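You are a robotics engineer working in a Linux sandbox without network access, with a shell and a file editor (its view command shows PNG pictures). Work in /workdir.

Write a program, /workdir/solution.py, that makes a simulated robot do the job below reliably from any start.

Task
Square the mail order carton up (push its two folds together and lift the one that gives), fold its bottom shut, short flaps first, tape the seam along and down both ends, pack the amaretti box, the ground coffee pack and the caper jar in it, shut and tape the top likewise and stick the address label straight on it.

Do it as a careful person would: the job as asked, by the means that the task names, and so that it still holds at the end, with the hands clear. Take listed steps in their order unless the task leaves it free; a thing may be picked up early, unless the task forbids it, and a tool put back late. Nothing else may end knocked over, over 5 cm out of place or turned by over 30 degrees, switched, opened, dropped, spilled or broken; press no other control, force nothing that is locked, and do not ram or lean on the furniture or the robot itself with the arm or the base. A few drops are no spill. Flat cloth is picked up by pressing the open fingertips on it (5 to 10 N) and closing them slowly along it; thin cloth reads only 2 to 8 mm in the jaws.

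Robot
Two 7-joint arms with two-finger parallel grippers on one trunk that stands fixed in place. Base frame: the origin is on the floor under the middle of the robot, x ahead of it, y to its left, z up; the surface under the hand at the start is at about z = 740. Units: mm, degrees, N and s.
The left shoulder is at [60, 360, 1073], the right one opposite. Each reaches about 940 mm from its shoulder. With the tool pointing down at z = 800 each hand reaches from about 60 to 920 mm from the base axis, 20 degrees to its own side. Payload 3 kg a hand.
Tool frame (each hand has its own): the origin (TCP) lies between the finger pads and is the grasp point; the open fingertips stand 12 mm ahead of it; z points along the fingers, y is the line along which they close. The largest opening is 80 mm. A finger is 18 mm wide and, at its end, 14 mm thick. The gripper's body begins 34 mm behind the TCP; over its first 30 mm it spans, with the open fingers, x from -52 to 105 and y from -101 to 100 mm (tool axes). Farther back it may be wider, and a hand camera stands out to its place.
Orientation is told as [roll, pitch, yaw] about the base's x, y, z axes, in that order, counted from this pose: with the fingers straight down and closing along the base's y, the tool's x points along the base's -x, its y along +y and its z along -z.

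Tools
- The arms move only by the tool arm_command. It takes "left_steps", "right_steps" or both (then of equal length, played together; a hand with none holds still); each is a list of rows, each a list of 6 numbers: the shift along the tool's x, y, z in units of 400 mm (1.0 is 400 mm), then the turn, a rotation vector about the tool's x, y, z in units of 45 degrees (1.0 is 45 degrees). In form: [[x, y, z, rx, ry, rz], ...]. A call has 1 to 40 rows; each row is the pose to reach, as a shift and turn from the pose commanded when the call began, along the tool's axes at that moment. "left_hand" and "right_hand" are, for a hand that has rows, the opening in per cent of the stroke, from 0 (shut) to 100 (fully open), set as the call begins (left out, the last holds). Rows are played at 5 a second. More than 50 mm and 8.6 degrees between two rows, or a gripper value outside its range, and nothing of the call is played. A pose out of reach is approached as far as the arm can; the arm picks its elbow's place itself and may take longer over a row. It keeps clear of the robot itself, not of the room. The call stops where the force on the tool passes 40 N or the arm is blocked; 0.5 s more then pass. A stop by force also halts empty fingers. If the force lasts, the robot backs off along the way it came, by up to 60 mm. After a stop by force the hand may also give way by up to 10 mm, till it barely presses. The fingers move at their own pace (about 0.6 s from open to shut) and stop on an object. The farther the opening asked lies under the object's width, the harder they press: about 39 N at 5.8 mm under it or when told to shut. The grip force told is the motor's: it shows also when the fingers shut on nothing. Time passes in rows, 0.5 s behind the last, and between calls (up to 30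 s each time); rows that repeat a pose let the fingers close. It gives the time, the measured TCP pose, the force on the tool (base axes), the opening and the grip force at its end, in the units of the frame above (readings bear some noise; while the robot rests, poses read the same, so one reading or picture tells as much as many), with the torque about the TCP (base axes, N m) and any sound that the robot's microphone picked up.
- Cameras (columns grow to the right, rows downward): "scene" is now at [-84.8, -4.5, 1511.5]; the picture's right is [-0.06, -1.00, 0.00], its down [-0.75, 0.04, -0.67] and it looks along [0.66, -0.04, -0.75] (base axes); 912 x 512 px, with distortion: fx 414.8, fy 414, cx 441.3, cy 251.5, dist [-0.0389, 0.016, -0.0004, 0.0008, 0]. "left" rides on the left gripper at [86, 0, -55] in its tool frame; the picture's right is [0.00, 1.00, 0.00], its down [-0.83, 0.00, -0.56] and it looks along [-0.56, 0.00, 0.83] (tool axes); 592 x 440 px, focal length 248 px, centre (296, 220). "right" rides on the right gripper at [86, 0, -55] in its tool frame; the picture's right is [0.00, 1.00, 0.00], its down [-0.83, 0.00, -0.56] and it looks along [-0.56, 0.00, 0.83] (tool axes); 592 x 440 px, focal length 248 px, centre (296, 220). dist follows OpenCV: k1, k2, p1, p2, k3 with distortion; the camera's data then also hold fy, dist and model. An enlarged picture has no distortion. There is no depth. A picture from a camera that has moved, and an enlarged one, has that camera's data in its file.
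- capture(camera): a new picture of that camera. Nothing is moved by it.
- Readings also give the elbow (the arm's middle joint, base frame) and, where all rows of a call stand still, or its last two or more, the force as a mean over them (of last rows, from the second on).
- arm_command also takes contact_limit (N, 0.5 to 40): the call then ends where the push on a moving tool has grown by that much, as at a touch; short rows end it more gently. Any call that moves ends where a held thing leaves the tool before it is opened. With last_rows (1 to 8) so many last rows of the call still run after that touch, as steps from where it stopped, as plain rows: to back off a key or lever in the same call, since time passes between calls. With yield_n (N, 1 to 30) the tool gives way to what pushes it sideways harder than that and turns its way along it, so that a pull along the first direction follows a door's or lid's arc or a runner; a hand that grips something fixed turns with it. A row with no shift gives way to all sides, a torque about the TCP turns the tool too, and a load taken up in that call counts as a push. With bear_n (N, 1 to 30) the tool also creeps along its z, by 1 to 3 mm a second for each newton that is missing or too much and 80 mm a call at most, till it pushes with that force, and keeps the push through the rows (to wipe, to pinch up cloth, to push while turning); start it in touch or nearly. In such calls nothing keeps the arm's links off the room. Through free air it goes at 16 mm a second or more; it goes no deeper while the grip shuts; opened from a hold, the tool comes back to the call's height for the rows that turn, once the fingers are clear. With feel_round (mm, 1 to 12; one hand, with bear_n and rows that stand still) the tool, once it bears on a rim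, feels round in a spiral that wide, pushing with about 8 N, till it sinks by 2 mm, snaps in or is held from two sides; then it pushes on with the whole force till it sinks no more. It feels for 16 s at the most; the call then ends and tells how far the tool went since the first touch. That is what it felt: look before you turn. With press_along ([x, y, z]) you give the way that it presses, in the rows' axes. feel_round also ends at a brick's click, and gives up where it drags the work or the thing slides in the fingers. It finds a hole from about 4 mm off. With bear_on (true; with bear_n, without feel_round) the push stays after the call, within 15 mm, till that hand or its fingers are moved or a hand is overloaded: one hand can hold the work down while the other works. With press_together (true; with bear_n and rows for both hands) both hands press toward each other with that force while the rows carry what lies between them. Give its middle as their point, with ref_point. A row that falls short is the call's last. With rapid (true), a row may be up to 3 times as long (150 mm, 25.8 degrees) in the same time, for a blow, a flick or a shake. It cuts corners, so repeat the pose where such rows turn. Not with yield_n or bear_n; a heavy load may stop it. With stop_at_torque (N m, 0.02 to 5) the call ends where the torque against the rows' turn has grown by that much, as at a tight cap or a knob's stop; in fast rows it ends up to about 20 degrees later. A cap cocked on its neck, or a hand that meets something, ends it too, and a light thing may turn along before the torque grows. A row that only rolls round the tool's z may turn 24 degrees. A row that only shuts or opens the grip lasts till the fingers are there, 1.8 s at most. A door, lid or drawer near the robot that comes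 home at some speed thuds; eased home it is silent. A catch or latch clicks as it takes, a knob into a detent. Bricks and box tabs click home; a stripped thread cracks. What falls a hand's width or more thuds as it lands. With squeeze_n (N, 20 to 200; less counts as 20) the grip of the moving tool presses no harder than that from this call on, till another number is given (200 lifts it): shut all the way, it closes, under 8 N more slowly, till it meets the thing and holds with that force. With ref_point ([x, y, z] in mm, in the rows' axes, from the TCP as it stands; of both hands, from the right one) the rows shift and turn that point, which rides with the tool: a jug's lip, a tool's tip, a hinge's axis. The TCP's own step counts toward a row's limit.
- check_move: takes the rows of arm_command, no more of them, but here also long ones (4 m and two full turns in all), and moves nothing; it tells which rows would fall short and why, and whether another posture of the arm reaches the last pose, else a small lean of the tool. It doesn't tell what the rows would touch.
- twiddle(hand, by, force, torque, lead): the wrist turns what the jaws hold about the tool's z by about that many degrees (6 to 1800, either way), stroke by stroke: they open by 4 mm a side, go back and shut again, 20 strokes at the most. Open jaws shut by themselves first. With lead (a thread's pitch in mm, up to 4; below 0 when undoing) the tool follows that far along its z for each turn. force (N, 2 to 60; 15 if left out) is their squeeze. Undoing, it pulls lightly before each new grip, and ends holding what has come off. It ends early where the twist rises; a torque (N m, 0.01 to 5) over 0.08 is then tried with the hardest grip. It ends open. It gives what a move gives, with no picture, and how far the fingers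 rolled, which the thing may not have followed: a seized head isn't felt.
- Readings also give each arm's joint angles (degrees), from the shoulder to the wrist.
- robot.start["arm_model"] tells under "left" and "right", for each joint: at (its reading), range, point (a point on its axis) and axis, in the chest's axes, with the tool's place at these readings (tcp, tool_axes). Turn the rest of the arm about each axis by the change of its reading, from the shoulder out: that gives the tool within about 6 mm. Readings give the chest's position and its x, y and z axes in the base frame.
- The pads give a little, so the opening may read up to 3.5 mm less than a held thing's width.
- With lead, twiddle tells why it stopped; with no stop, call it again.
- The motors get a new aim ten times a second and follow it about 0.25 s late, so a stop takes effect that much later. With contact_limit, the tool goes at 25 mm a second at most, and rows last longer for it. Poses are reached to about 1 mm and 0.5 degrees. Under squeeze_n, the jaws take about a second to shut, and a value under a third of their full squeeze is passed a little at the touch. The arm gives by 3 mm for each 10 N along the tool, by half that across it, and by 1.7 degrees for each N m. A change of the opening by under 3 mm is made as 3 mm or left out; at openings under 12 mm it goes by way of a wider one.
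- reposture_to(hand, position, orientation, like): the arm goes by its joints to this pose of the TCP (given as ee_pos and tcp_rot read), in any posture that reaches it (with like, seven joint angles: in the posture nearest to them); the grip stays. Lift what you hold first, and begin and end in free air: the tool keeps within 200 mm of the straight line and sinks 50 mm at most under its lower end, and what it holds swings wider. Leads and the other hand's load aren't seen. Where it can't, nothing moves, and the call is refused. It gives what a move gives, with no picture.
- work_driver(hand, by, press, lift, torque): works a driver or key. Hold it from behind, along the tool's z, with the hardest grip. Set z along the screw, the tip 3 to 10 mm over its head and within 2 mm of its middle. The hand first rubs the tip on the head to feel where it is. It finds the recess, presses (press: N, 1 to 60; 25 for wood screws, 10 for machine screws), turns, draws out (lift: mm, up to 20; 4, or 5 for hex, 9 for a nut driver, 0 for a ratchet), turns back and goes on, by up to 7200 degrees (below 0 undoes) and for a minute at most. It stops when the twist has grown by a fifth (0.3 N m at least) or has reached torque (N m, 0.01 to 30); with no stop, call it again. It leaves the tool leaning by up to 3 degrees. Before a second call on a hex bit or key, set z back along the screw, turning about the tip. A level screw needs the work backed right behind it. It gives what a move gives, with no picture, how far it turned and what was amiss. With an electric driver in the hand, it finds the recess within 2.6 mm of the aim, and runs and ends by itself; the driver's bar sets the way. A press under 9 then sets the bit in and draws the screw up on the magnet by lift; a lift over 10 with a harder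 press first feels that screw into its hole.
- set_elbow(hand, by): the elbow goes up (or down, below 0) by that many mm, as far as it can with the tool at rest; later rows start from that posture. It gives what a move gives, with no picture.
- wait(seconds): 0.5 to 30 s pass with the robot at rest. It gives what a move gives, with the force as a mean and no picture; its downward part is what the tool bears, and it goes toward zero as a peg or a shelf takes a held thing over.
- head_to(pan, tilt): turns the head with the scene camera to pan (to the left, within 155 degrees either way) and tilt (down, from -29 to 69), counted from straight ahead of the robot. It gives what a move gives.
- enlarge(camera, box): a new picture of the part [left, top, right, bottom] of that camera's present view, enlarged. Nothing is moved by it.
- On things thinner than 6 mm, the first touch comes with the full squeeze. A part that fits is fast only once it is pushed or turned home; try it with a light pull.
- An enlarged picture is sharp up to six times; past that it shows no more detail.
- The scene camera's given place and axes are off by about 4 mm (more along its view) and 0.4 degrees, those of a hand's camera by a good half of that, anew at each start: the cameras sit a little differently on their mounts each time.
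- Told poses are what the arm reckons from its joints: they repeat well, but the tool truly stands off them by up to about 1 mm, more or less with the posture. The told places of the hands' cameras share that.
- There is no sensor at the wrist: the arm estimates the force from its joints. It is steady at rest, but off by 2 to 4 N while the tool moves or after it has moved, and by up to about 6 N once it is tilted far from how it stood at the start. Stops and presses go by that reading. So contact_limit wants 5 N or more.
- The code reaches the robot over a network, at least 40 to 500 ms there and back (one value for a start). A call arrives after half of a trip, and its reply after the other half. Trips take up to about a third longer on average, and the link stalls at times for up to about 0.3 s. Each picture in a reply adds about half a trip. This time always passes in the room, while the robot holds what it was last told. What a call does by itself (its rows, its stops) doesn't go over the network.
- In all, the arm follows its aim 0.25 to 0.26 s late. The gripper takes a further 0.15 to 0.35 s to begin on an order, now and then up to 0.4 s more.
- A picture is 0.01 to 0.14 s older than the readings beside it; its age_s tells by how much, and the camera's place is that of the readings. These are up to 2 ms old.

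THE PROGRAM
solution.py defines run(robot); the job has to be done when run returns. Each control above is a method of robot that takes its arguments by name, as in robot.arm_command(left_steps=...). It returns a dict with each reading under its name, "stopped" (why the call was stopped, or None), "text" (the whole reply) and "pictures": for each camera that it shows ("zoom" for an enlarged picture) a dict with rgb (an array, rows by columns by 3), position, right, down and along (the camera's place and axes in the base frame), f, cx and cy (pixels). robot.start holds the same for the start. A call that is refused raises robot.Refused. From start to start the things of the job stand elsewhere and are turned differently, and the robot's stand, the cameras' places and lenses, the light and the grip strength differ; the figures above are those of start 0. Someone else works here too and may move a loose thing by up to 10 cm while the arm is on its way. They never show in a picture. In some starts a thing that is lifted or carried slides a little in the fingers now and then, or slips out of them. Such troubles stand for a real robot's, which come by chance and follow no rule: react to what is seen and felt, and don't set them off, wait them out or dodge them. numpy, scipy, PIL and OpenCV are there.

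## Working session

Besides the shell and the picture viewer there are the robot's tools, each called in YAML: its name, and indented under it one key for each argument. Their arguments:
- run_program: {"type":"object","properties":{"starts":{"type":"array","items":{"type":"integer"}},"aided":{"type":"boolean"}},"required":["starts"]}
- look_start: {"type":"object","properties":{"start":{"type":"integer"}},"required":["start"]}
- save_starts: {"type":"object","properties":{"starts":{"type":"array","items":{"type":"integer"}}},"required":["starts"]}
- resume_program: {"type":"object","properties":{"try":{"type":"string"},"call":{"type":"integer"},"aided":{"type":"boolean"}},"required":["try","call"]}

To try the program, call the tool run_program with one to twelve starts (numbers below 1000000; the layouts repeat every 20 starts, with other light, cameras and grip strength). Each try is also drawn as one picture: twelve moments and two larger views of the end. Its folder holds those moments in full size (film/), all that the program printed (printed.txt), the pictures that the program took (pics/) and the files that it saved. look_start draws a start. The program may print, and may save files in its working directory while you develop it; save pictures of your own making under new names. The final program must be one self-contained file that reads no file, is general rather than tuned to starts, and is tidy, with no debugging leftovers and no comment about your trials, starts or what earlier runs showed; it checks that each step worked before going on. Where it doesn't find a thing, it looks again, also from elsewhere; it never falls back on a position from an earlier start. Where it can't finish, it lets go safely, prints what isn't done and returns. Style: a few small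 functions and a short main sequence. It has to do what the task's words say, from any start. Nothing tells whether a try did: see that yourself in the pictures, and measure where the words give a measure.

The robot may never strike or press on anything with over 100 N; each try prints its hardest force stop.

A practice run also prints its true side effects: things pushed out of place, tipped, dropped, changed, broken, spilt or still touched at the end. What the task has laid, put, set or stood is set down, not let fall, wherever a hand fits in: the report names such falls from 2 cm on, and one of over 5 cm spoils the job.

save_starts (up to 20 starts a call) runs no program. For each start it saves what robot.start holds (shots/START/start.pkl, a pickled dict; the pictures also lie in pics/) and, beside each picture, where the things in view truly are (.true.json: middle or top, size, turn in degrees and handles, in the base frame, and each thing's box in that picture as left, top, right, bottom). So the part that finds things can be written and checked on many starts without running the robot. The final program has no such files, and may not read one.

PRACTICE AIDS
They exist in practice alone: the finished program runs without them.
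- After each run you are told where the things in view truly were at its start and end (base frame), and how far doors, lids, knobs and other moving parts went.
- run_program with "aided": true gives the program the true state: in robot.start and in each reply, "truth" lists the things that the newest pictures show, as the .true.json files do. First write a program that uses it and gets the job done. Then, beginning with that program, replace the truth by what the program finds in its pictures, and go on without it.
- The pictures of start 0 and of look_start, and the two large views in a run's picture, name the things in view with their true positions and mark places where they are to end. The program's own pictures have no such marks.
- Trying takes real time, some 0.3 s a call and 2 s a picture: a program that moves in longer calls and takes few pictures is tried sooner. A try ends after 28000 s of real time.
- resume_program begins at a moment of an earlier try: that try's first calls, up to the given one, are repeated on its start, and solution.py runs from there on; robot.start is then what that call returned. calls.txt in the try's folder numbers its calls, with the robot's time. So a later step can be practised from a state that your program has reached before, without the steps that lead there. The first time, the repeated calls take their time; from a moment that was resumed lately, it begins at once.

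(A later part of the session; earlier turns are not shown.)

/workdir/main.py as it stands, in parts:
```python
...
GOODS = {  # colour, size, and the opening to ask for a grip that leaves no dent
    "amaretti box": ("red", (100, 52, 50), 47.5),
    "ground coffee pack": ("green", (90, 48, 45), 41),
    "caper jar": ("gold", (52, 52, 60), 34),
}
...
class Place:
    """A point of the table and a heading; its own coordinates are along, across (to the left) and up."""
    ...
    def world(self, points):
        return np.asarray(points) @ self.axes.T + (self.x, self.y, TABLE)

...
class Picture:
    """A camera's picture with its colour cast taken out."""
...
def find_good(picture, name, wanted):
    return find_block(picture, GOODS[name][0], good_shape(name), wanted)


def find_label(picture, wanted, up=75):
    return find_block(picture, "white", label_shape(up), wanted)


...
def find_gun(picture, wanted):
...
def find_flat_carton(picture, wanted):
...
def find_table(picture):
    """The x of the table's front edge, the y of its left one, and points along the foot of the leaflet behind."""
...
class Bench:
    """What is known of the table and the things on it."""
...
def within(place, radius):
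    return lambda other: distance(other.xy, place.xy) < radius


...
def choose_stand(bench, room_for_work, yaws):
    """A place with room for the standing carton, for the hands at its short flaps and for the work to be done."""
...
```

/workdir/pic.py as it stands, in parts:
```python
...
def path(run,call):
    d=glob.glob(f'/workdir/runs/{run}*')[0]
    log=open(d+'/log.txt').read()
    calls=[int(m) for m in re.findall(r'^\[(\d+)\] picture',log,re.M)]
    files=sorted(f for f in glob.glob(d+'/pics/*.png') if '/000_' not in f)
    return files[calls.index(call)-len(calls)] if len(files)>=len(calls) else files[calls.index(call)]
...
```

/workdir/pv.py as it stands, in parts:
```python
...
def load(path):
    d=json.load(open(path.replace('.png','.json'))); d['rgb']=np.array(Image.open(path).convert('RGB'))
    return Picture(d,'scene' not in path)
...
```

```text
truly, parts that move: mail order carton left top flap turns from 90 (shut) to 0 (open) degrees: 0 at the start, -1.8 to 110.9 on the way, 89.9 at the end; mail order carton back bottom flap turns from 90 (shut) to 0 (open) degrees: 0 at the start, -14.3 to 90.4 on the way, 90 at the end; mail order carton front bottom flap turns from 90 (shut) to 0 (open) degrees: 0 at the start, -2.2 to 90.4 on the way, 90 at the end; mail order carton back wall turns from 90 (shut) to 0 (open) degrees: 178 at the start, 45 to 178 on the way, 92.5 at the end; mail order carton left bottom flap turns from 90 (shut) to 0 (open) degrees: 0 at the start, 0 to 166.6 on the way, 89.7 at the end; mail order carton left wall turns from 90 (shut) to 0 (open) degrees: 2 at the start, 2 to 135 on the way, 87.5 at the end; mail order carton front top flap turns from 90 (shut) to 0 (open) degrees: 0 at the start, -104.4 to 90.3 on the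 way, 90.2 at the end; mail order carton back top flap turns from 90 (shut) to 0 (open) degrees: 0 at the start, -102.7 to 90.2 on the way, 90 at the end

start 104: the program ran to its end; ended at 1243 s after 513 calls; force stops 0; side effects: ground coffee pack was let fall 3 cm into its place; picture: runs/090_start104/film.png
truly, at the start (base frame, mm): mail order carton middle [586.0, -198.0, 742.0], turned -71.0 degrees; amaretti box middle [522.0, 114.0, 765.0], turned -90.0 degrees; mail order carton inside top [540.0, -214.0, 818.0], turned -71.0 degrees; ground coffee pack middle [555.0, -14.0, 762.0], turned 18.0 degrees; caper jar middle [600.0, 180.0, 770.0], turned 131.0 degrees; address label middle [675.0, 29.0, 815.0], turned -112.0 degrees; mail order carton back bottom flap middle [548.0, -370.0, 751.0], turned to 0.0 degrees (shut 90.0, open 0.0); mail order carton front bottom flap middle [498.0, -229.0, 742.0], turned to 0.0 degrees (shut 90.0, open 0.0); label feeder middle [699.0, 19.0, 777.0], turned -112.0 degrees; mail order carton left bottom flap middle [490.0, -195.0, 748.0], turned to 0.0 degrees (shut 90.0, open 0.0); mail order carton back wall middle [636.0, -339.0, 751.0], turned to 178.0 degrees (shut 90.0, open 0.0); mail order carton left wall middle [575.0, -165.0, 748.0], turned to 2.0 degrees (shut 90.0, open 0.0); mail order carton back top flap middle [725.0, -308.0, 751.0], turned to 0.0 degrees (shut 90.0, open 0.0); mail order carton left top flap middle [660.0, -135.0, 748.0], turned to 0.0 degrees (shut 90.0, open 0.0); mail order carton front top flap middle [675.0, -166.0, 742.0], turned to 0.0 degrees (shut 90.0, open 0.0); red tape gun middle [611.0, -570.0, 769.0], turned 29.0 degrees
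truly, at the end (base frame, mm): mail order carton middle [504.0, -120.0, 797.0], turned 25.0 degrees; amaretti box middle [488.0, -196.0, 772.0], turned -158.0 degrees; mail order carton inside top [536.0, -190.0, 748.0], turned 25.0 degrees; ground coffee pack middle [581.0, -150.0, 770.0], turned 24.0 degrees; caper jar middle [566.0, -228.0, 773.0], turned 114.0 degrees; address label middle [519.0, -157.0, 855.0], turned -65.0 degrees; red tape gun middle [614.0, -569.0, 769.0], turned 28.0 degrees; mail order carton left top flap middle [471.0, -218.0, 849.0], turned to 89.7 degrees (shut 90.0, open 0.0); mail order carton back top flap middle [558.0, -222.0, 853.0], turned to 89.9 degrees (shut 90.0, open 0.0); mail order carton left wall middle [437.0, -235.0, 797.0], turned to 87.5 degrees (shut 90.0, open 0.0); mail order carton back wall middle [574.0, -257.0, 797.0], turned to 92.5 degrees (shut 90.0, open 0.0)
truly, parts that move: mail order carton back bottom flap turns from 90 (shut) to 0 (open) degrees: 0 at the start, -13 to 90.1 on the way, 90 at the end; mail order carton front bottom flap turns from 90 (shut) to 0 (open) degrees: 0 at the start, -2.1 to 90.2 on the way, 90 at the end; mail order carton left bottom flap turns from 90 (shut) to 0 (open) degrees: 0 at the start, 0 to 169.8 on the way, 89.7 at the end; mail order carton back wall turns from 90 (shut) to 0 (open) degrees: 178 at the start, 45 to 178 on the way, 92.5 at the end; mail order carton left wall turns from 90 (shut) to 0 (open) degrees: 2 at the start, 2 to 135 on the way, 87.5 at the end; mail order carton back top flap turns from 90 (shut) to 0 (open) degrees: 0 at the start, -104.8 to 90.3 on the way, 89.9 at the end; mail order carton left top flap turns from 90 (shut)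 to 0 (open) degrees: 0 at the start, -1.4 to 117.6 on the way, 89.7 at the end; mail order carton front top flap turns from 90 (shut) to 0 (open) degrees: 0 at the start, -104.6 to 90.3 on the way, 90 at the end

start 105: the program ran to its end; ended at 1123 s after 494 calls; force stops 0; side effects: amaretti box was let fall 3 cm into its place; ground coffee pack was let fall 2 cm into its place; picture: runs/090_start105/film.png
truly, at the start (base frame, mm): mail order carton middle [600.0, -96.0, 742.0], turned -120.0 degrees; amaretti box middle [514.0, 325.0, 765.0], turned 129.0 degrees; mail order carton inside top [558.0, -71.0, 818.0], turned -120.0 degrees; ground coffee pack middle [455.0, 86.0, 762.0], turned -166.0 degrees; caper jar middle [554.0, 96.0, 770.0], turned -23.0 degrees; address label middle [693.0, 202.0, 815.0], turned -103.0 degrees; mail order carton back wall middle [525.0, -226.0, 751.0], turned to 178.0 degrees (shut 90.0, open 0.0); mail order carton left wall middle [618.0, -66.0, 748.0], turned to 2.0 degrees (shut 90.0, open 0.0); mail order carton back top flap middle [606.0, -273.0, 751.0], turned to 0.0 degrees (shut 90.0, open 0.0); mail order carton front top flap middle [682.0, -143.0, 742.0], turned to 0.0 degrees (shut 90.0, open 0.0); mail order carton left top flap middle [696.0, -111.0, 748.0], turned to 0.0 degrees (shut 90.0, open 0.0); mail order carton back bottom flap middle [444.0, -179.0, 751.0], turned to 0.0 degrees (shut 90.0, open 0.0); mail order carton front bottom flap middle [519.0, -49.0, 742.0], turned to 0.0 degrees (shut 90.0, open 0.0); mail order carton left bottom flap middle [540.0, -20.0, 748.0], turned to 0.0 degrees (shut 90.0, open 0.0); carton leaflet middle [873.0, -121.0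, 873.0], turned -83.0 degrees; label feeder middle [718.0, 197.0, 777.0], turned -103.0 degrees
truly, at the end (base frame, mm): mail order carton middle [517.0, -101.0, 797.0], turned 24.0 degrees; amaretti box middle [496.0, -177.0, 772.0], turned 24.0 degrees; mail order carton inside top [548.0, -171.0, 748.0], turned 24.0 degrees; ground coffee pack middle [594.0, -132.0, 770.0], turned -156.0 degrees; caper jar middle [577.0, -212.0, 773.0], turned 13.0 degrees; address label middle [534.0, -136.0, 855.0], turned -66.0 degrees; red tape gun middle [624.0, -467.0, 769.0], turned 5.0 degrees; mail order carton left top flap middle [483.0, -198.0, 849.0], turned to 89.7 degrees (shut 90.0, open 0.0); mail order carton back top flap middle [569.0, -204.0, 853.0], turned to 89.9 degrees (shut 90.0, open 0.0)
truly, parts that move: mail order carton back wall turns from 90 (shut) to 0 (open) degrees: 178 at the start, 45 to 178 on the way, 92.5 at the end; mail order carton left wall turns from 90 (shut) to 0 (open) degrees: 2 at the start, 2 to 135 on the way, 87.5 at the end; mail order carton back top flap turns from 90 (shut) to 0 (open) degrees: 0 at the start, -103.9 to 90.3 on the way, 89.9 at the end; mail order carton front top flap turns from 90 (shut) to 0 (open) degrees: 0 at the start, -103.6 to 90.3 on the way, 90 at the end; mail order carton left top flap turns from 90 (shut) to 0 (open) degrees: 0 at the start, -1.4 to 114.9 on the way, 89.7 at the end; mail order carton back bottom flap turns from 90 (shut) to 0 (open) degrees: 0 at the start, -13.2 to 90.3 on the way, 90 at the end; mail order carton front bottom flap turns from 90 (shut) to 0 (open) degrees: 0 at the start, -2.2 to 90.3 on the way, 90 at the end; mail order carton left bottom flap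 turns from 90 (shut) to 0 (open) degrees: 0 at the start, 0 to 172 on the way, 89.7 at the end

start 106: the program ran to its end; ended at 1110 s after 524 calls; force stops 0; side effects: amaretti box was let fall 3 cm into its place; ground coffee pack was let fall 3 cm into its place; picture: runs/090_start106/film.png
truly, at the start (base frame, mm): mail order carton middle [618.0, -215.0, 742.0], turned -107.0 degrees; amaretti box middle [522.0, 37.0, 765.0], turned -124.0 degrees; mail order carton inside top [570.0, -200.0, 818.0], turned -107.0 degrees; ground coffee pack middle [553.0, 217.0, 762.0], turned -10.0 degrees; caper jar middle [698.0, 210.0, 770.0], turned -43.0 degrees; address label middle [755.0, 39.0, 815.0], turned -96.0 degrees; mail order carton back wall middle [574.0, -358.0, 751.0], turned to 178.0 degrees (shut 90.0, open 0.0); mail order carton back top flap middle [664.0, -386.0, 751.0], turned to 0.0 degrees (shut 90.0, open 0.0); mail order carton front top flap middle [707.0, -242.0, 742.0], turned to 0.0 degrees (shut 90.0, open 0.0); mail order carton left wall middle [628.0, -181.0, 748.0], turned to 2.0 degrees (shut 90.0, open 0.0); mail order carton left top flap middle [714.0, -207.0, 748.0], turned to 0.0 degrees (shut 90.0, open 0.0); mail order carton back bottom flap middle [484.0, -331.0, 751.0], turned to 0.0 degrees (shut 90.0, open 0.0); carton leaflet middle [876.0, -297.0, 873.0], turned -87.0 degrees; mail order carton right bottom flap middle [478.0, -366.0, 744.0], turned to -0.0 degrees (shut 90.0, open 0.0); mail order carton front bottom flap middle [528.0, -188.0, 742.0], turned to 0.0 degrees (shut 90.0, open 0.0); mail order carton left bottom flap middle [542.0, -155.0, 748.0], turned to 0.0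 degrees (shut 90.0, open 0.0)
truly, at the end (base frame, mm): mail order carton middle [533.0, -126.0, 797.0], turned 24.0 degrees; amaretti box middle [513.0, -202.0, 772.0], turned -156.0 degrees; mail order carton inside top [564.0, -196.0, 748.0], turned 24.0 degrees; ground coffee pack middle [616.0, -153.0, 770.0], turned 24.0 degrees; caper jar middle [592.0, -236.0, 773.0], turned -60.0 degrees; address label middle [549.0, -162.0, 855.0], turned -66.0 degrees; mail order carton left top flap middle [499.0, -223.0, 849.0], turned to 89.8 degrees (shut 90.0, open 0.0); mail order carton back top flap middle [585.0, -229.0, 853.0], turned to 90.2 degrees (shut 90.0, open 0.0); mail order carton left wall middle [464.0, -240.0, 797.0], turned to 87.6 degrees (shut 90.0, open 0.0); mail order carton back wall middle [600.0, -264.0, 797.0], turned to 92.4 degrees (shut 90.0, open 0.0)
truly, parts that move: mail order carton back wall turns from 90 (shut) to 0 (open) degrees: 178 at the start, 45 to 178 on the way, 92.4 at the end; mail order carton back top flap turns from 90 (shut) to 0 (open) degrees: 0 at the start, -104.5 to 90.3 on the way, 90.2 at the end; mail order carton front top flap turns from 90 (shut) to 0 (open) degrees: 0 at the start, -106.1 to 90.3 on the way, 90.2 at the end; mail order carton left wall turns from 90 (shut) to 0 (open) degrees: 2 at the start, 2 to 135 on the way, 87.6 at the end; mail order carton left top flap turns from 90 (shut) to 0 (open) degrees: 0 at the start, -1.5 to 107.9 on the way, 89.8 at the end; mail order carton back bottom flap turns from 90 (shut) to 0 (open) degrees: 0 at the start, -11.2 to 90.3 on the way, 90 at the end; mail order carton right bottom flap turns from 90 (shut) to 0 (open) degrees: -0 at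 the start, -0.5 to 169.2 on the way, 89.7 at the end; mail order carton front bottom flap turns from 90 (shut) to 0 (open) degrees: 0 at the start, -2.1 to 90.3 on the way, 90 at the end
lift_to_taping_place: the carton is off its place

start 108: the program ran to its end; ended at 921 s after 407 calls; force stops 0; side effects: amaretti box was let fall 2 cm into its place; ground coffee pack was let fall 3 cm into its place; picture: runs/090_start108/film.png
truly, at the start (base frame, mm): mail order carton middle [657.0, -198.0, 742.0], turned -85.0 degrees; amaretti box middle [659.0, 48.0, 765.0], turned -64.0 degrees; mail order carton inside top [607.0, -203.0, 818.0], turned -85.0 degrees; ground coffee pack middle [708.0, 192.0, 762.0], turned -97.0 degrees; caper jar middle [599.0, 250.0, 770.0], turned -39.0 degrees; address label middle [829.0, 116.0, 815.0], turned -104.0 degrees; mail order carton front bottom flap middle [563.0, -207.0, 742.0], turned to 0.0 degrees (shut 90.0, open 0.0); mail order carton left bottom flap middle [564.0, -172.0, 748.0], turned to 0.0 degrees (shut 90.0, open 0.0); mail order carton back bottom flap middle [577.0, -356.0, 751.0], turned to 0.0 degrees (shut 90.0, open 0.0); mail order carton left wall middle [653.0, -163.0, 748.0], turned to 2.0 degrees (shut 90.0, open 0.0); mail order carton back wall middle [671.0, -347.0, 751.0], turned to 178.0 degrees (shut 90.0, open 0.0); mail order carton left top flap middle [743.0, -155.0, 748.0], turned to 0.0 degrees (shut 90.0, open 0.0); mail order carton front top flap middle [750.0, -189.0, 742.0], turned to 0.0 degrees (shut 90.0, open 0.0); mail order carton back top flap middle [764.0, -339.0, 751.0], turned to 0.0 degrees (shut 90.0, open 0.0); label feeder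 middle [855.0, 110.0, 777.0], turned -104.0 degrees
truly, at the end (base frame, mm): mail order carton middle [626.0, -118.0, 797.0], turned 16.0 degrees; amaretti box middle [596.0, -193.0, 772.0], turned -163.0 degrees; ground coffee pack middle [700.0, -156.0, 770.0], turned 16.0 degrees; caper jar middle [667.0, -236.0, 773.0], turned -74.0 degrees; address label middle [829.0, 116.0, 815.0], turned -104.0 degrees; mail order carton back top flap middle [668.0, -237.0, 879.0], turned to 47.0 degrees (shut 90.0, open 0.0); mail order carton left top flap middle [580.0, -211.0, 850.0], turned to 88.4 degrees (shut 90.0, open 0.0)
truly, parts that move: mail order carton front bottom flap turns from 90 (shut) to 0 (open) degrees: 0 at the start, -2.3 to 90.2 on the way, 90 at the end; mail order carton left bottom flap turns from 90 (shut) to 0 (open) degrees: 0 at the start, -0.1 to 172 on the way, 89.7 at the end; mail order carton back bottom flap turns from 90 (shut) to 0 (open) degrees: 0 at the start, -17.7 to 90.1 on the way, 90 at the end; mail order carton left wall turns from 90 (shut) to 0 (open) degrees: 2 at the start, 2 to 135 on the way, 87.5 at the end; mail order carton back wall turns from 90 (shut) to 0 (open) degrees: 178 at the start, 45 to 178 on the way, 92.5 at the end; mail order carton left top flap turns from 90 (shut) to 0 (open) degrees: 0 at the start, -1.6 to 114.5 on the way, 88.4 at the end; mail order carton front top flap turns from 90 (shut) to 0 (open) degrees: 0 at the start, -105.5 to 90.3 on the way, 37.3 at the end; mail order carton back top flap turns from 90 (shut) to 0 (open) degrees: 0 at the start, -103.7 to 90.3 on the way, 47 at the end
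park_good: something is in the way of the amaretti box
fold_short_bottom_flaps: a pose is out of reach
slide_to_taping_place: the carton is off its place
slide_to_taping_place: the carton is off its place
slide_to_taping_place: the carton is off its place
slide_to_taping_place: the carton is off its place
Not done: slide to taping place, tape seam, stick label

start 109: the program ran to its end; ended at 1093 s after 463 calls; force stops 0; side effects: amaretti box was let fall 3 cm into its place; ground coffee pack was let fall 3 cm into its place; picture: runs/090_start109/film.png
truly, at the start (base frame, mm): mail order carton middle [560.0, -135.0, 742.0], turned -90.0 degrees; amaretti box middle [468.0, 77.0, 765.0], turned 88.0 degrees; mail order carton inside top [510.0, -135.0, 818.0], turned -90.0 degrees; ground coffee pack middle [444.0, 243.0, 762.0], turned -133.0 degrees; caper jar middle [576.0, 191.0, 770.0], turned 104.0 degrees; address label middle [665.0, 150.0, 815.0], turned -90.0 degrees; label feeder middle [691.0, 150.0, 777.0], turned -90.0 degrees; mail order carton back wall middle [560.0, -285.0, 751.0], turned to 178.0 degrees (shut 90.0, open 0.0); mail order carton left wall middle [560.0, -100.0, 748.0], turned to 2.0 degrees (shut 90.0, open 0.0); mail order carton back bottom flap middle [466.0, -285.0, 751.0], turned to 0.0 degrees (shut 90.0, open 0.0); mail order carton front bottom flap middle [466.0, -135.0, 742.0], turned to 0.0 degrees (shut 90.0, open 0.0); mail order carton left bottom flap middle [470.0, -100.0, 748.0], turned to 0.0 degrees (shut 90.0, open 0.0); mail order carton back top flap middle [654.0, -285.0, 751.0], turned to 0.0 degrees (shut 90.0, open 0.0); mail order carton front top flap middle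 [654.0, -135.0, 742.0], turned to 0.0 degrees (shut 90.0, open 0.0); mail order carton left top flap middle [650.0, -100.0, 748.0], turned to 0.0 degrees (shut 90.0, open 0.0)
truly, at the end (base frame, mm): mail order carton middle [518.0, -100.0, 797.0], turned 24.0 degrees; amaretti box middle [493.0, -180.0, 772.0], turned 24.0 degrees; mail order carton inside top [549.0, -170.0, 748.0], turned 24.0 degrees; ground coffee pack middle [599.0, -131.0, 770.0], turned 24.0 degrees; caper jar middle [577.0, -212.0, 773.0], turned 79.0 degrees; address label middle [536.0, -138.0, 855.0], turned -66.0 degrees; red tape gun middle [637.0, -563.0, 769.0], turned 10.0 degrees; mail order carton left top flap middle [484.0, -197.0, 849.0], turned to 89.8 degrees (shut 90.0, open 0.0)
truly, parts that move: mail order carton back wall turns from 90 (shut) to 0 (open) degrees: 178 at the start, 45 to 178 on the way, 92.4 at the end; mail order carton left wall turns from 90 (shut) to 0 (open) degrees: 2 at the start, 2 to 135 on the way, 87.6 at the end; mail order carton back bottom flap turns from 90 (shut) to 0 (open) degrees: 0 at the start, -11.3 to 90.3 on the way, 90 at the end; mail order carton front bottom flap turns from 90 (shut) to 0 (open) degrees: 0 at the start, -2.1 to 90.3 on the way, 90 at the end; mail order carton left bottom flap turns from 90 (shut) to 0 (open) degrees: 0 at the start, 0 to 172 on the way, 89.7 at the end; mail order carton back top flap turns from 90 (shut) to 0 (open) degrees: 0 at the start, -102.8 to 90.3 on the way, 90.1 at the end; mail order carton front top flap turns from 90 (shut) to 0 (open) degrees: 0 at the start, -104.8 to 90.3 on the way, 90.2 at the end; mail order carton left top flap turns from 90 (shut) to 0 (open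) degrees: 0 at the start, -1.4 to 113.8 on the way, 89.8 at the end

start 110: the program ran to its end; ended at 303 s after 124 calls; force stops 3, the hardest at 49 N; side effects: none; picture: runs/090_start110/film.png
truly, at the start (base frame, mm): mail order carton middle [491.0, -32.0, 742.0], turned -84.0 degrees; amaretti box middle [415.0, 194.0, 765.0], turned 180.0 degrees; mail order carton inside top [441.0, -37.0, 818.0], turned -84.0 degrees; ground coffee pack middle [561.0, 309.0, 762.0], turned -104.0 degrees; caper jar middle [517.0, 158.0, 770.0], turned -14.0 degrees; address label middle [673.0, 139.0, 815.0], turned -57.0 degrees; carton leaflet middle [815.0, -175.0, 873.0], turned -82.0 degrees; mail order carton back top flap middle [599.0, -172.0, 751.0], turned to 0.0 degrees (shut 90.0, open 0.0); mail order carton back wall middle [505.0, -181.0, 751.0], turned to 178.0 degrees (shut 90.0, open 0.0); mail order carton front top flap middle [584.0, -23.0, 742.0], turned to 0.0 degrees (shut 90.0, open 0.0); mail order carton left top flap middle [577.0, 11.0, 748.0], turned to 0.0 degrees (shut 90.0, open 0.0); label feeder middle [694.0, 154.0, 777.0], turned -57.0 degrees; mail order carton back bottom flap middle [412.0, -191.0, 751.0], turned to 0.0 degrees (shut 90.0, open 0.0); mail order carton left wall middle [487.0, 3.0, 748.0], turned to 2.0 degrees (shut 90.0, open 0.0); mail order carton front bottom flap middle [397.0, -41.0, 742.0], turned to 0.0 degrees (shut 90.0, open 0.0); mail order carton left bottom flap middle [398.0, -6.0, 748.0], turned to 0.0 degrees (shut 90.0, open 0.0)
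truly, at the end (base frame, mm): mail order carton middle [519.0, -152.0, 871.0], turned -156.0 degrees; amaretti box middle [415.0, 194.0, 765.0], turned 180.0 degrees; mail order carton inside top [550.0, -222.0, 921.0], turned -156.0 degrees; ground coffee pack middle [561.0, 309.0, 762.0], turned -104.0 degrees; caper jar middle [517.0, 158.0, 770.0], turned -14.0 degrees; address label middle [673.0, 139.0, 815.0], turned -57.0 degrees; mail order carton back bottom flap middle [562.0, -304.0, 965.0], turned to -7.0 degrees (shut 90.0, open 0.0); mail order carton right bottom flap middle [437.0, -271.0, 961.0], turned to 0.0 degrees (shut 90.0, open 0.0); mail order carton back wall middle [560.0, -300.0, 871.0], turned to 98.8 degrees (shut 90.0, open 0.0); mail order carton right wall middle [437.0, -271.0, 871.0], turned to 81.2 degrees (shut 90.0, open 0.0); red tape gun middle [677.0, -539.0, 769.0], turned 6.0 degrees; mail order carton back top flap middle [560.0, -299.0, 778.0], turned to 1.0 degrees (shut 90.0, open 0.0); mail order carton right top flap middle [438.0, -271.0, 782.0], turned to 1.3 degrees (shut 90.0, open 0.0); mail order carton front bottom flap middle [519.0, -152.0, 965.0], turned to 0.2 degrees (shut 90.0, open 0.0); mail order carton left bottom flap middle [642.0, -180.0, 961.0], turned to 0.1 degrees (shut 90.0, open 0.0)
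truly, parts that move: mail order carton back top flap turns from 90 (shut) to 0 (open) degrees: 0 at the start, -1.2 to 1 on the way, 1 at the end; mail order carton back wall turns from 90 (shut) to 0 (open) degrees: 178 at the start, 45 to 178 on the way, 98.8 at the end; mail order carton front top flap turns from 90 (shut) to 0 (open) degrees: 0 at the start, 0 to 3.7 on the way, 0.9 at the end; mail order carton left top flap turns from 90 (shut) to 0 (open) degrees: 0 at the start, -2.1 to 0 on the way, -1.3 at the end; mail order carton back bottom flap turns from 90 (shut) to 0 (open) degrees: 0 at the start, -26.3 to 0 on the way, -7 at the end; mail order carton left wall turns from 90 (shut) to 0 (open) degrees: 2 at the start, 2 to 135 on the way, 81.2 at the end; mail order carton front bottom flap turns from 90 (shut) to 0 (open) degrees: 0 at the start, -2.2 to 1.6 on the way, 0.2 at the end; mail order carton left bottom flap turns from 90 (shut) to 0 (open) degrees: 0 at the start, 0 to 1.5 on the way, 0.1 at the end
lift_to_taping_place: the carton is off its place
lift_to_taping_place: the arm was stopped: stopped in row 8 (left hand): the force on the tool passed its limit at 48 N (the readings are from after the stop); the commanded pose is now the measured one
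lift_to_taping_place: the arm was stopped: stopped in row 8 (left hand): the force on the tool passed its limit at 49 N (the readings are from after the stop); the commanded pose is now the measured one
lift_to_taping_place: the arm was stopped: stopped in row 8 (left hand): the force on the tool passed its limit at 49 N (the readings are from after the stop); the commanded pose is now the measured one
Not done: lift to taping place, fold short bottom flaps, fold long bottom flaps, tape seam, turn over, splay top, pack goods, fold top, slide to taping place, tape seam, stick label
```

```bash
cd /workdir; ls runs/090_start101 runs/090_start101/pics | head -30; head -c 1500 runs/090_start101/calls.txt; echo; tail -n 45 runs/090_start101/calls.txt | cut -c1-260
```

```text
runs/090_start101:
calls.txt
film
film.png
pics
printed.txt
solution.py

runs/090_start101/pics:
000_left.json
000_left.png
000_right.json
000_right.png
000_scene.json
000_scene.png
003_scene.json
003_scene.png
005_right.json
005_right.png
008_right.json
008_right.png
011_right.json
011_right.png
015_right.json
015_right.png
017_right.json
017_right.png
036_right.json
036_right.png
040_left.json
1 3.5 s arm_command
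2 4.7 s head_to
3 4.8 s capture
4 7.1 s arm_command
5 7.2 s capture
6 12.5 s arm_command
7 12.6 s capture
8 19.4 s arm_command
9 19.5 s capture
10 22.9 s arm_command
11 26.6 s arm_command
12 26.7 s capture
13 29.7 s arm_command
14 29.8 s capture
15 30.8 s arm_command
16 33.4 s arm_command
17 36.8 s arm_command
18 38.0 s arm_command
19 39.0 s arm_command
20 42.9 s arm_command
21 44.1 s arm_command
22 45.5 s arm_command
23 48.3 s arm_command
24 50.0 s arm_command
25 56.0 s arm_command
26 57.8 s reposture_to
27 59.2 s arm_command
28 59.3 s capture
29 61.9 s arm_command
30 65.8 s arm_command
31 65.9 s capture
32 69.3 s arm_command
33 69.4 s capture
34 70.3 s arm_command
35 72.9 s arm_command
36 75.9 s arm_command
37 77.1 s arm_command
38 78.3 s arm_command
39 81.3 s arm_command
40 82.4 s arm_command
41 83.8 s arm_command
42 86.4 s arm_command
43 88.2 s arm_command
44 91.9 s arm_command
45 94.1 s arm_command
46 94.2 s capture
47 97.5 s arm_command
48 100.7 s arm_command
49 100.7 s capture
50 104.2 s arm_command
51 104.3 s capture
52 105.2 s arm_command
53 107.8 s arm_command
54 111.0 s arm_command
55 112.1 s arm_command
56 113.3 s arm_command
57 116.4 s arm_command
58 117.6 s arm_command
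59 119.0 s arm_command
60 121.6 s arm_command
61 123.3 s arm_command
62 127.3 s arm_command
63 129.4 s arm_command
64 129.5 s capture
65 135.5 s arm_command
66 137.5 s arm_command
67 145.7 s arm_command
68 147.1 s arm_command
69 149.4 s arm_command
70 149.5 s capture
71 153.9 s
385 856.0 s arm_command
386 860.2 s arm_command
387 862.0 s arm_command
388 865.6 s arm_command
389 869.2 s arm_command
390 869.3 s capture
391 871.7 s arm_command
392 873.5 s arm_command
393 875.7 s arm_command
394 877.5 s arm_command
395 878.6 s arm_command
396 881.1 s arm_command
397 882.2 s reposture_to
398 884.4 s arm_command
399 884.5 s capture
400 888.4 s arm_command
401 890.6 s arm_command
402 894.8 s arm_command
403 896.7 s arm_command
404 900.1 s arm_command
405 903.7 s arm_command
406 903.8 s capture
407 906.4 s arm_command
408 908.2 s arm_command
409 910.3 s arm_command
410 912.1 s arm_command
411 913.3 s arm_command
412 915.7 s arm_command
413 916.8 s reposture_to
414 919.8 s arm_command
415 919.8 s capture
416 924.3 s arm_command
417 927.3 s arm_command
418 931.5 s arm_command
419 933.3 s arm_command
420 936.6 s arm_command
421 940.3 s arm_command
422 940.4 s capture
423 942.8 s arm_command
424 944.6 s arm_command
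425 946.8 s arm_command
426 948.5 s arm_command
427 949.7 s arm_command
428 952.2 s arm_command
429 953.3 s reposture_to
```

View /workdir/runs/090_start101/film.png

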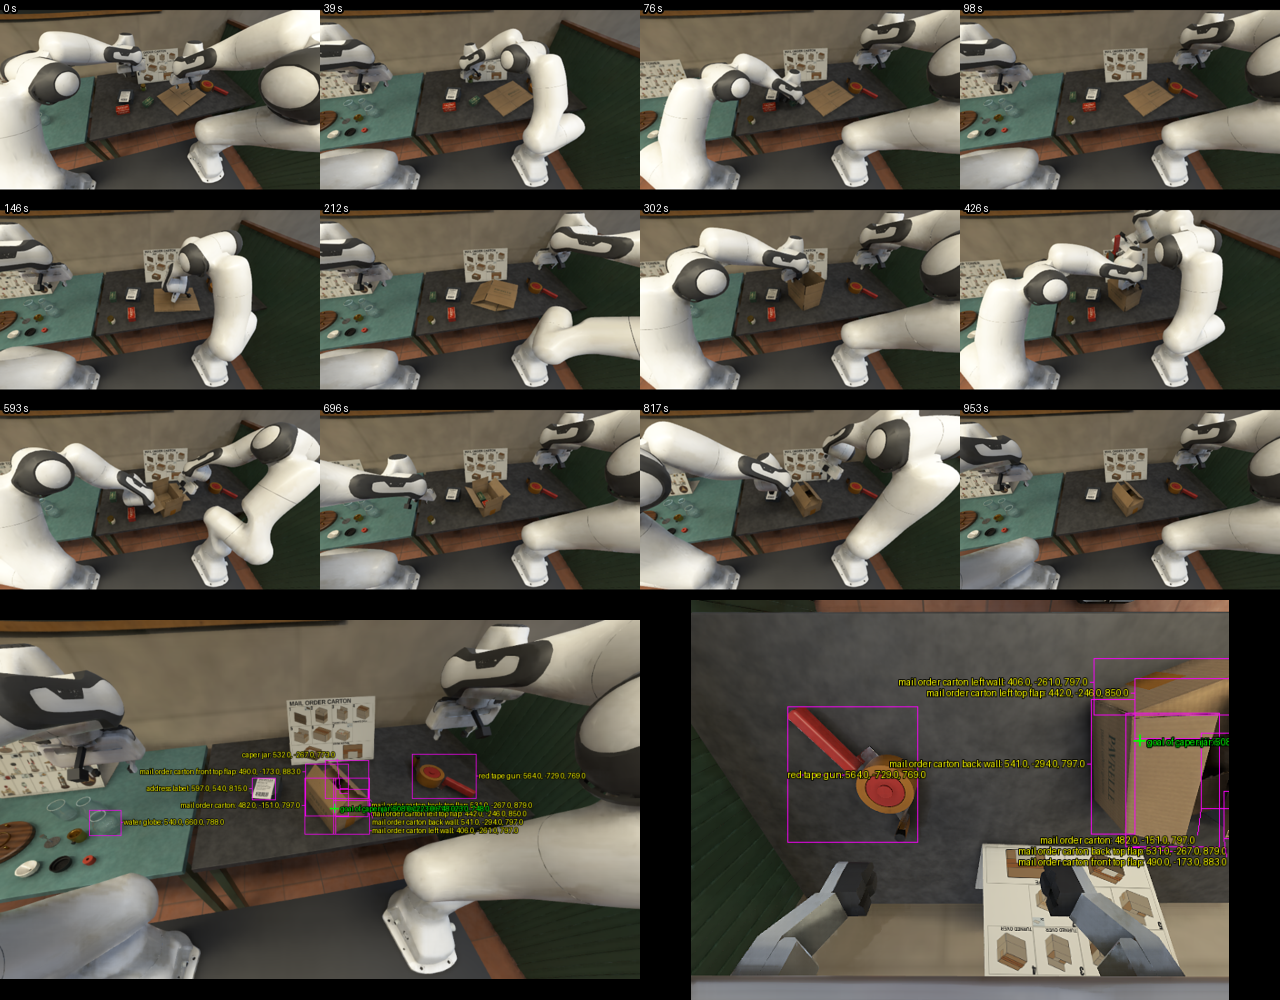

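```bash
cd /workdir; cat > off.py <<'E'
"""offline helpers for plain (no overlay) runs"""
import json, glob, os, numpy as np, cv2
import main as m
from main import *
def pic(run, n, cam=None):
    f = glob.glob('runs/%s/pics/%03d_%s.png' % (run, n, cam or '*'))[0]
    d = json.load(open(f[:-4] + '.json')); d['rgb'] = cv2.imread(f)[:, :, ::-1]
    if 'f' not in d: d['f'] = d['fx']
    return Picture(d, 'scene' not in f)
def nums(run, cam): return sorted(int(os.path.basename(f)[:3]) for f in glob.glob('runs/%s/pics/*_%s.png' % (run, cam)))
def bench_of(run):
    p = pic(run, [n for n in nums(run, 'scene') if n][0], 'scene')
    front, left, _ = find_table(p)
    on = lambda q: front < q.x < front + 620 and -1000 < q.y < left
    rough = find_flat_carton(p, on)
    r = [n for n in nums(run, 'right') if n]
    a, b = (find_flat_carton(pic(run, n, 'right'), within(rough, 200)) for n in r[:2])
    carton = Place(*(a.xy + b.xy) / 2, a.yaw)
    rays = [q.world(8 * Z) - p.origin for q in (rough, carton)]
    err = np.cross(*rays) / np.prod(np.linalg.norm(rays, axis=1))
    p.axes = p.axes @ Rotation.from_rotvec(err).as_matrix().T
    goods = {n: find_good(p, n, lambda q: on(q) and q.y > carton.y) for n in GOODS}
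    be = Bench(*find_table(p), carton, find_gun(p, lambda q: on(q) and q.y < carton.y), find_label(p, on), goods)
    be.spot = choose_stand(be, room_to_pack, yaws=[15]); be.taping = choose_stand(be, room_to_tape, yaws=[16, 20, 24])
    return be
E
cat runs/090_start101/pics/005_right.json | head -c 600; echo
python3 - <<'E'
from off import *
for s in (101,114,108,117,103,104,105,106,109,110,100,102):
    b=bench_of('090_start%d'%s); print(s,'front',round(b.front),'spot',b.spot,'taping',b.taping)
E
```

```text
{"position": [466.2, -433.6, 1165.3], "right": [-0.0024, 1.0, 0.0001], "down": [0.8267, 0.0019, 0.5625], "along": [0.5625, 0.0015, -0.8268], "f": 247.6, "cx": 296.0, "cy": 220.0, "age_s": 0.051}
101 front 322 spot Place(x=505, y=-215, yaw=15) taping Place(x=560, y=-205, yaw=20)
114 front 370 spot Place(x=525, y=-190, yaw=15) taping Place(x=555, y=-170, yaw=24)
108 front 514 spot Place(x=620, y=-105, yaw=15) taping Place(x=620, y=-200, yaw=16)
117 front 426 spot Place(x=520, y=-205, yaw=15) taping Place(x=545, y=-195, yaw=24)Traceback (most recent call last):
  File "<stdin>", line 3, in <module>
  File "/workdir/off.py", line 18, in bench_of
    carton = Place(*(a.xy + b.xy) / 2, a.yaw)
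                            ^^^^
AttributeError: 'NoneType' object has no attribute 'xy'
```

```bash
cd /workdir; cat mont.py; ls runs/090_start102/pics/*.png | tail -14 | xargs -n1 basename | tr '\n' ' '; echo; tail -n 62 runs/090_start102/calls.txt | awk '{printf "%s:%s:%s ", $1,$2,substr($4,1,3)}'; echo; ls runs/090_start117/pics/*.png | tail -16 | xargs -n1 basename | tr '\n' ' '; echo;  tail -n 75 runs/090_start117/calls.txt | awk '{printf "%s:%s:%s ", $1,$2,substr($4,1,3)}'
```

```text
import sys
from PIL import Image, ImageDraw
# mont.py out cols width files...
out,cols,w=sys.argv[1],int(sys.argv[2]),int(sys.argv[3]); fs=sys.argv[4:]
ims=[Image.open(f).convert('RGB') for f in fs]
ims=[i.resize((w,int(i.height*w/i.width)),Image.LANCZOS) for i in ims]
rows=[ims[i:i+cols] for i in range(0,len(ims),cols)]
H=sum(max(i.height for i in r) for r in rows)
W=Image.new('RGB',(cols*w,H)); y=0; k=0
for r in rows:
    for j,i in enumerate(r):
        W.paste(i,(j*w,y)); ImageDraw.Draw(W).text((j*w+3,y+2),fs[k].split('/')[-1],fill=(255,255,0)); k+=1
    y+=max(i.height for i in r)
W.save(out)
141_right.png 151_right.png 153_right.png 163_right.png 165_right.png 176_right.png 178_right.png 182_right.png 194_right.png 196_right.png 206_right.png 208_right.png 218_right.png 220_right.png 
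127:317.8:arm 128:321.9:arm 129:322.2:cap 130:323.4:arm 131:323.6:cap 132:326.7:arm 133:330.8:arm 134:332.5:arm 135:334.0:arm 136:335.9:arm 137:337.3:arm 138:338.6:arm 139:340.4:arm 140:344.0:arm 141:344.2:cap 142:347.9:arm 143:348.2:cap 144:350.6:arm 145:353.8:arm 146:356.7:arm 147:357.0:cap 148:359.3:arm 149:363.4:arm 150:366.6:arm 151:368.6:arm 152:371.3:arm 153:373.3:arm 154:377.5:arm 155:381.4:arm 156:383.0:arm 157:383.3:cap 158:385.4:arm 159:385.8:cap 160:387.9:arm 161:390.7:arm 162:392.7:arm 163:396.3:arm 164:398.2:arm 165:399.6:arm 166:402.8:arm 167:405.4:arm 168:405.6:cap 169:406.8:arm 170:407.0:cap 171:409.2:arm 172:411.9:arm 173:413.9:arm 174:417.5:arm 175:419.5:arm 176:420.9:arm 177:424.1:arm 178:427.4:arm 179:427.6:cap 180:429.5:arm 181:429.8:cap 182:431.9:arm 183:434.4:arm 184:436.4:arm 185:439.1:arm 186:441.1:arm 187:442.5:arm 188:445.9:arm 
354_left.png 366_left.png 369_right.png 392_right.png 394_right.png 401_right.png 403_right.png 415_right.png 417_right.png 421_right.png 432_right.png 434_right.png 444_right.png 446_right.png 456_right.png 459_right.png 
341:892.8:arm 342:897.1:arm 343:897.5:cap 344:898.9:arm 345:899.3:cap 346:904.3:arm 347:906.8:arm 348:910.6:arm 349:912.7:arm 350:916.5:arm 351:920.7:arm 352:921.1:cap 353:922.5:arm 354:923.0:cap 355:926.0:arm 356:927.4:rep 357:931.6:arm 358:933.6:arm 359:935.2:arm 360:936.7:arm 361:938.2:arm 362:939.7:arm 363:941.5:arm 364:945.4:arm 365:945.8:cap 366:949.1:arm 367:949.5:cap 368:952.0:arm 369:955.4:arm 370:958.5:arm 371:958.9:cap 372:961.5:arm 373:966.1:arm 374:969.3:arm 375:971.4:arm 376:974.1:arm 377:976.2:arm 378:980.8:arm 379:984.7:arm 380:986.3:arm 381:986.7:cap 382:989.1:arm 383:989.5:cap 384:991.8:arm 385:993.5:arm 386:996.2:arm 387:998.4:arm 388:1001.6:arm 389:1003.8:arm 390:1005.3:arm 391:1008.6:arm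 392:1010.9:arm 393:1011.4:cap 394:1012.7:arm 395:1013.1:cap 396:1015.4:arm 397:1017.2:arm 398:1020.1:arm 399:1022.3:arm 400:1025.9:arm 401:1028.0:arm 402:1029.6:arm 403:1033.0:arm 404:1035.3:arm 405:1035.7:cap 406:1037.0:arm 407:1037.4:cap 408:1039.7:arm 409:1041.4:arm 410:1044.3:arm 411:1046.4:arm 412:1049.1:arm 413:1051.2:arm 414:1052.9:arm 415:1056.0:arm 
```

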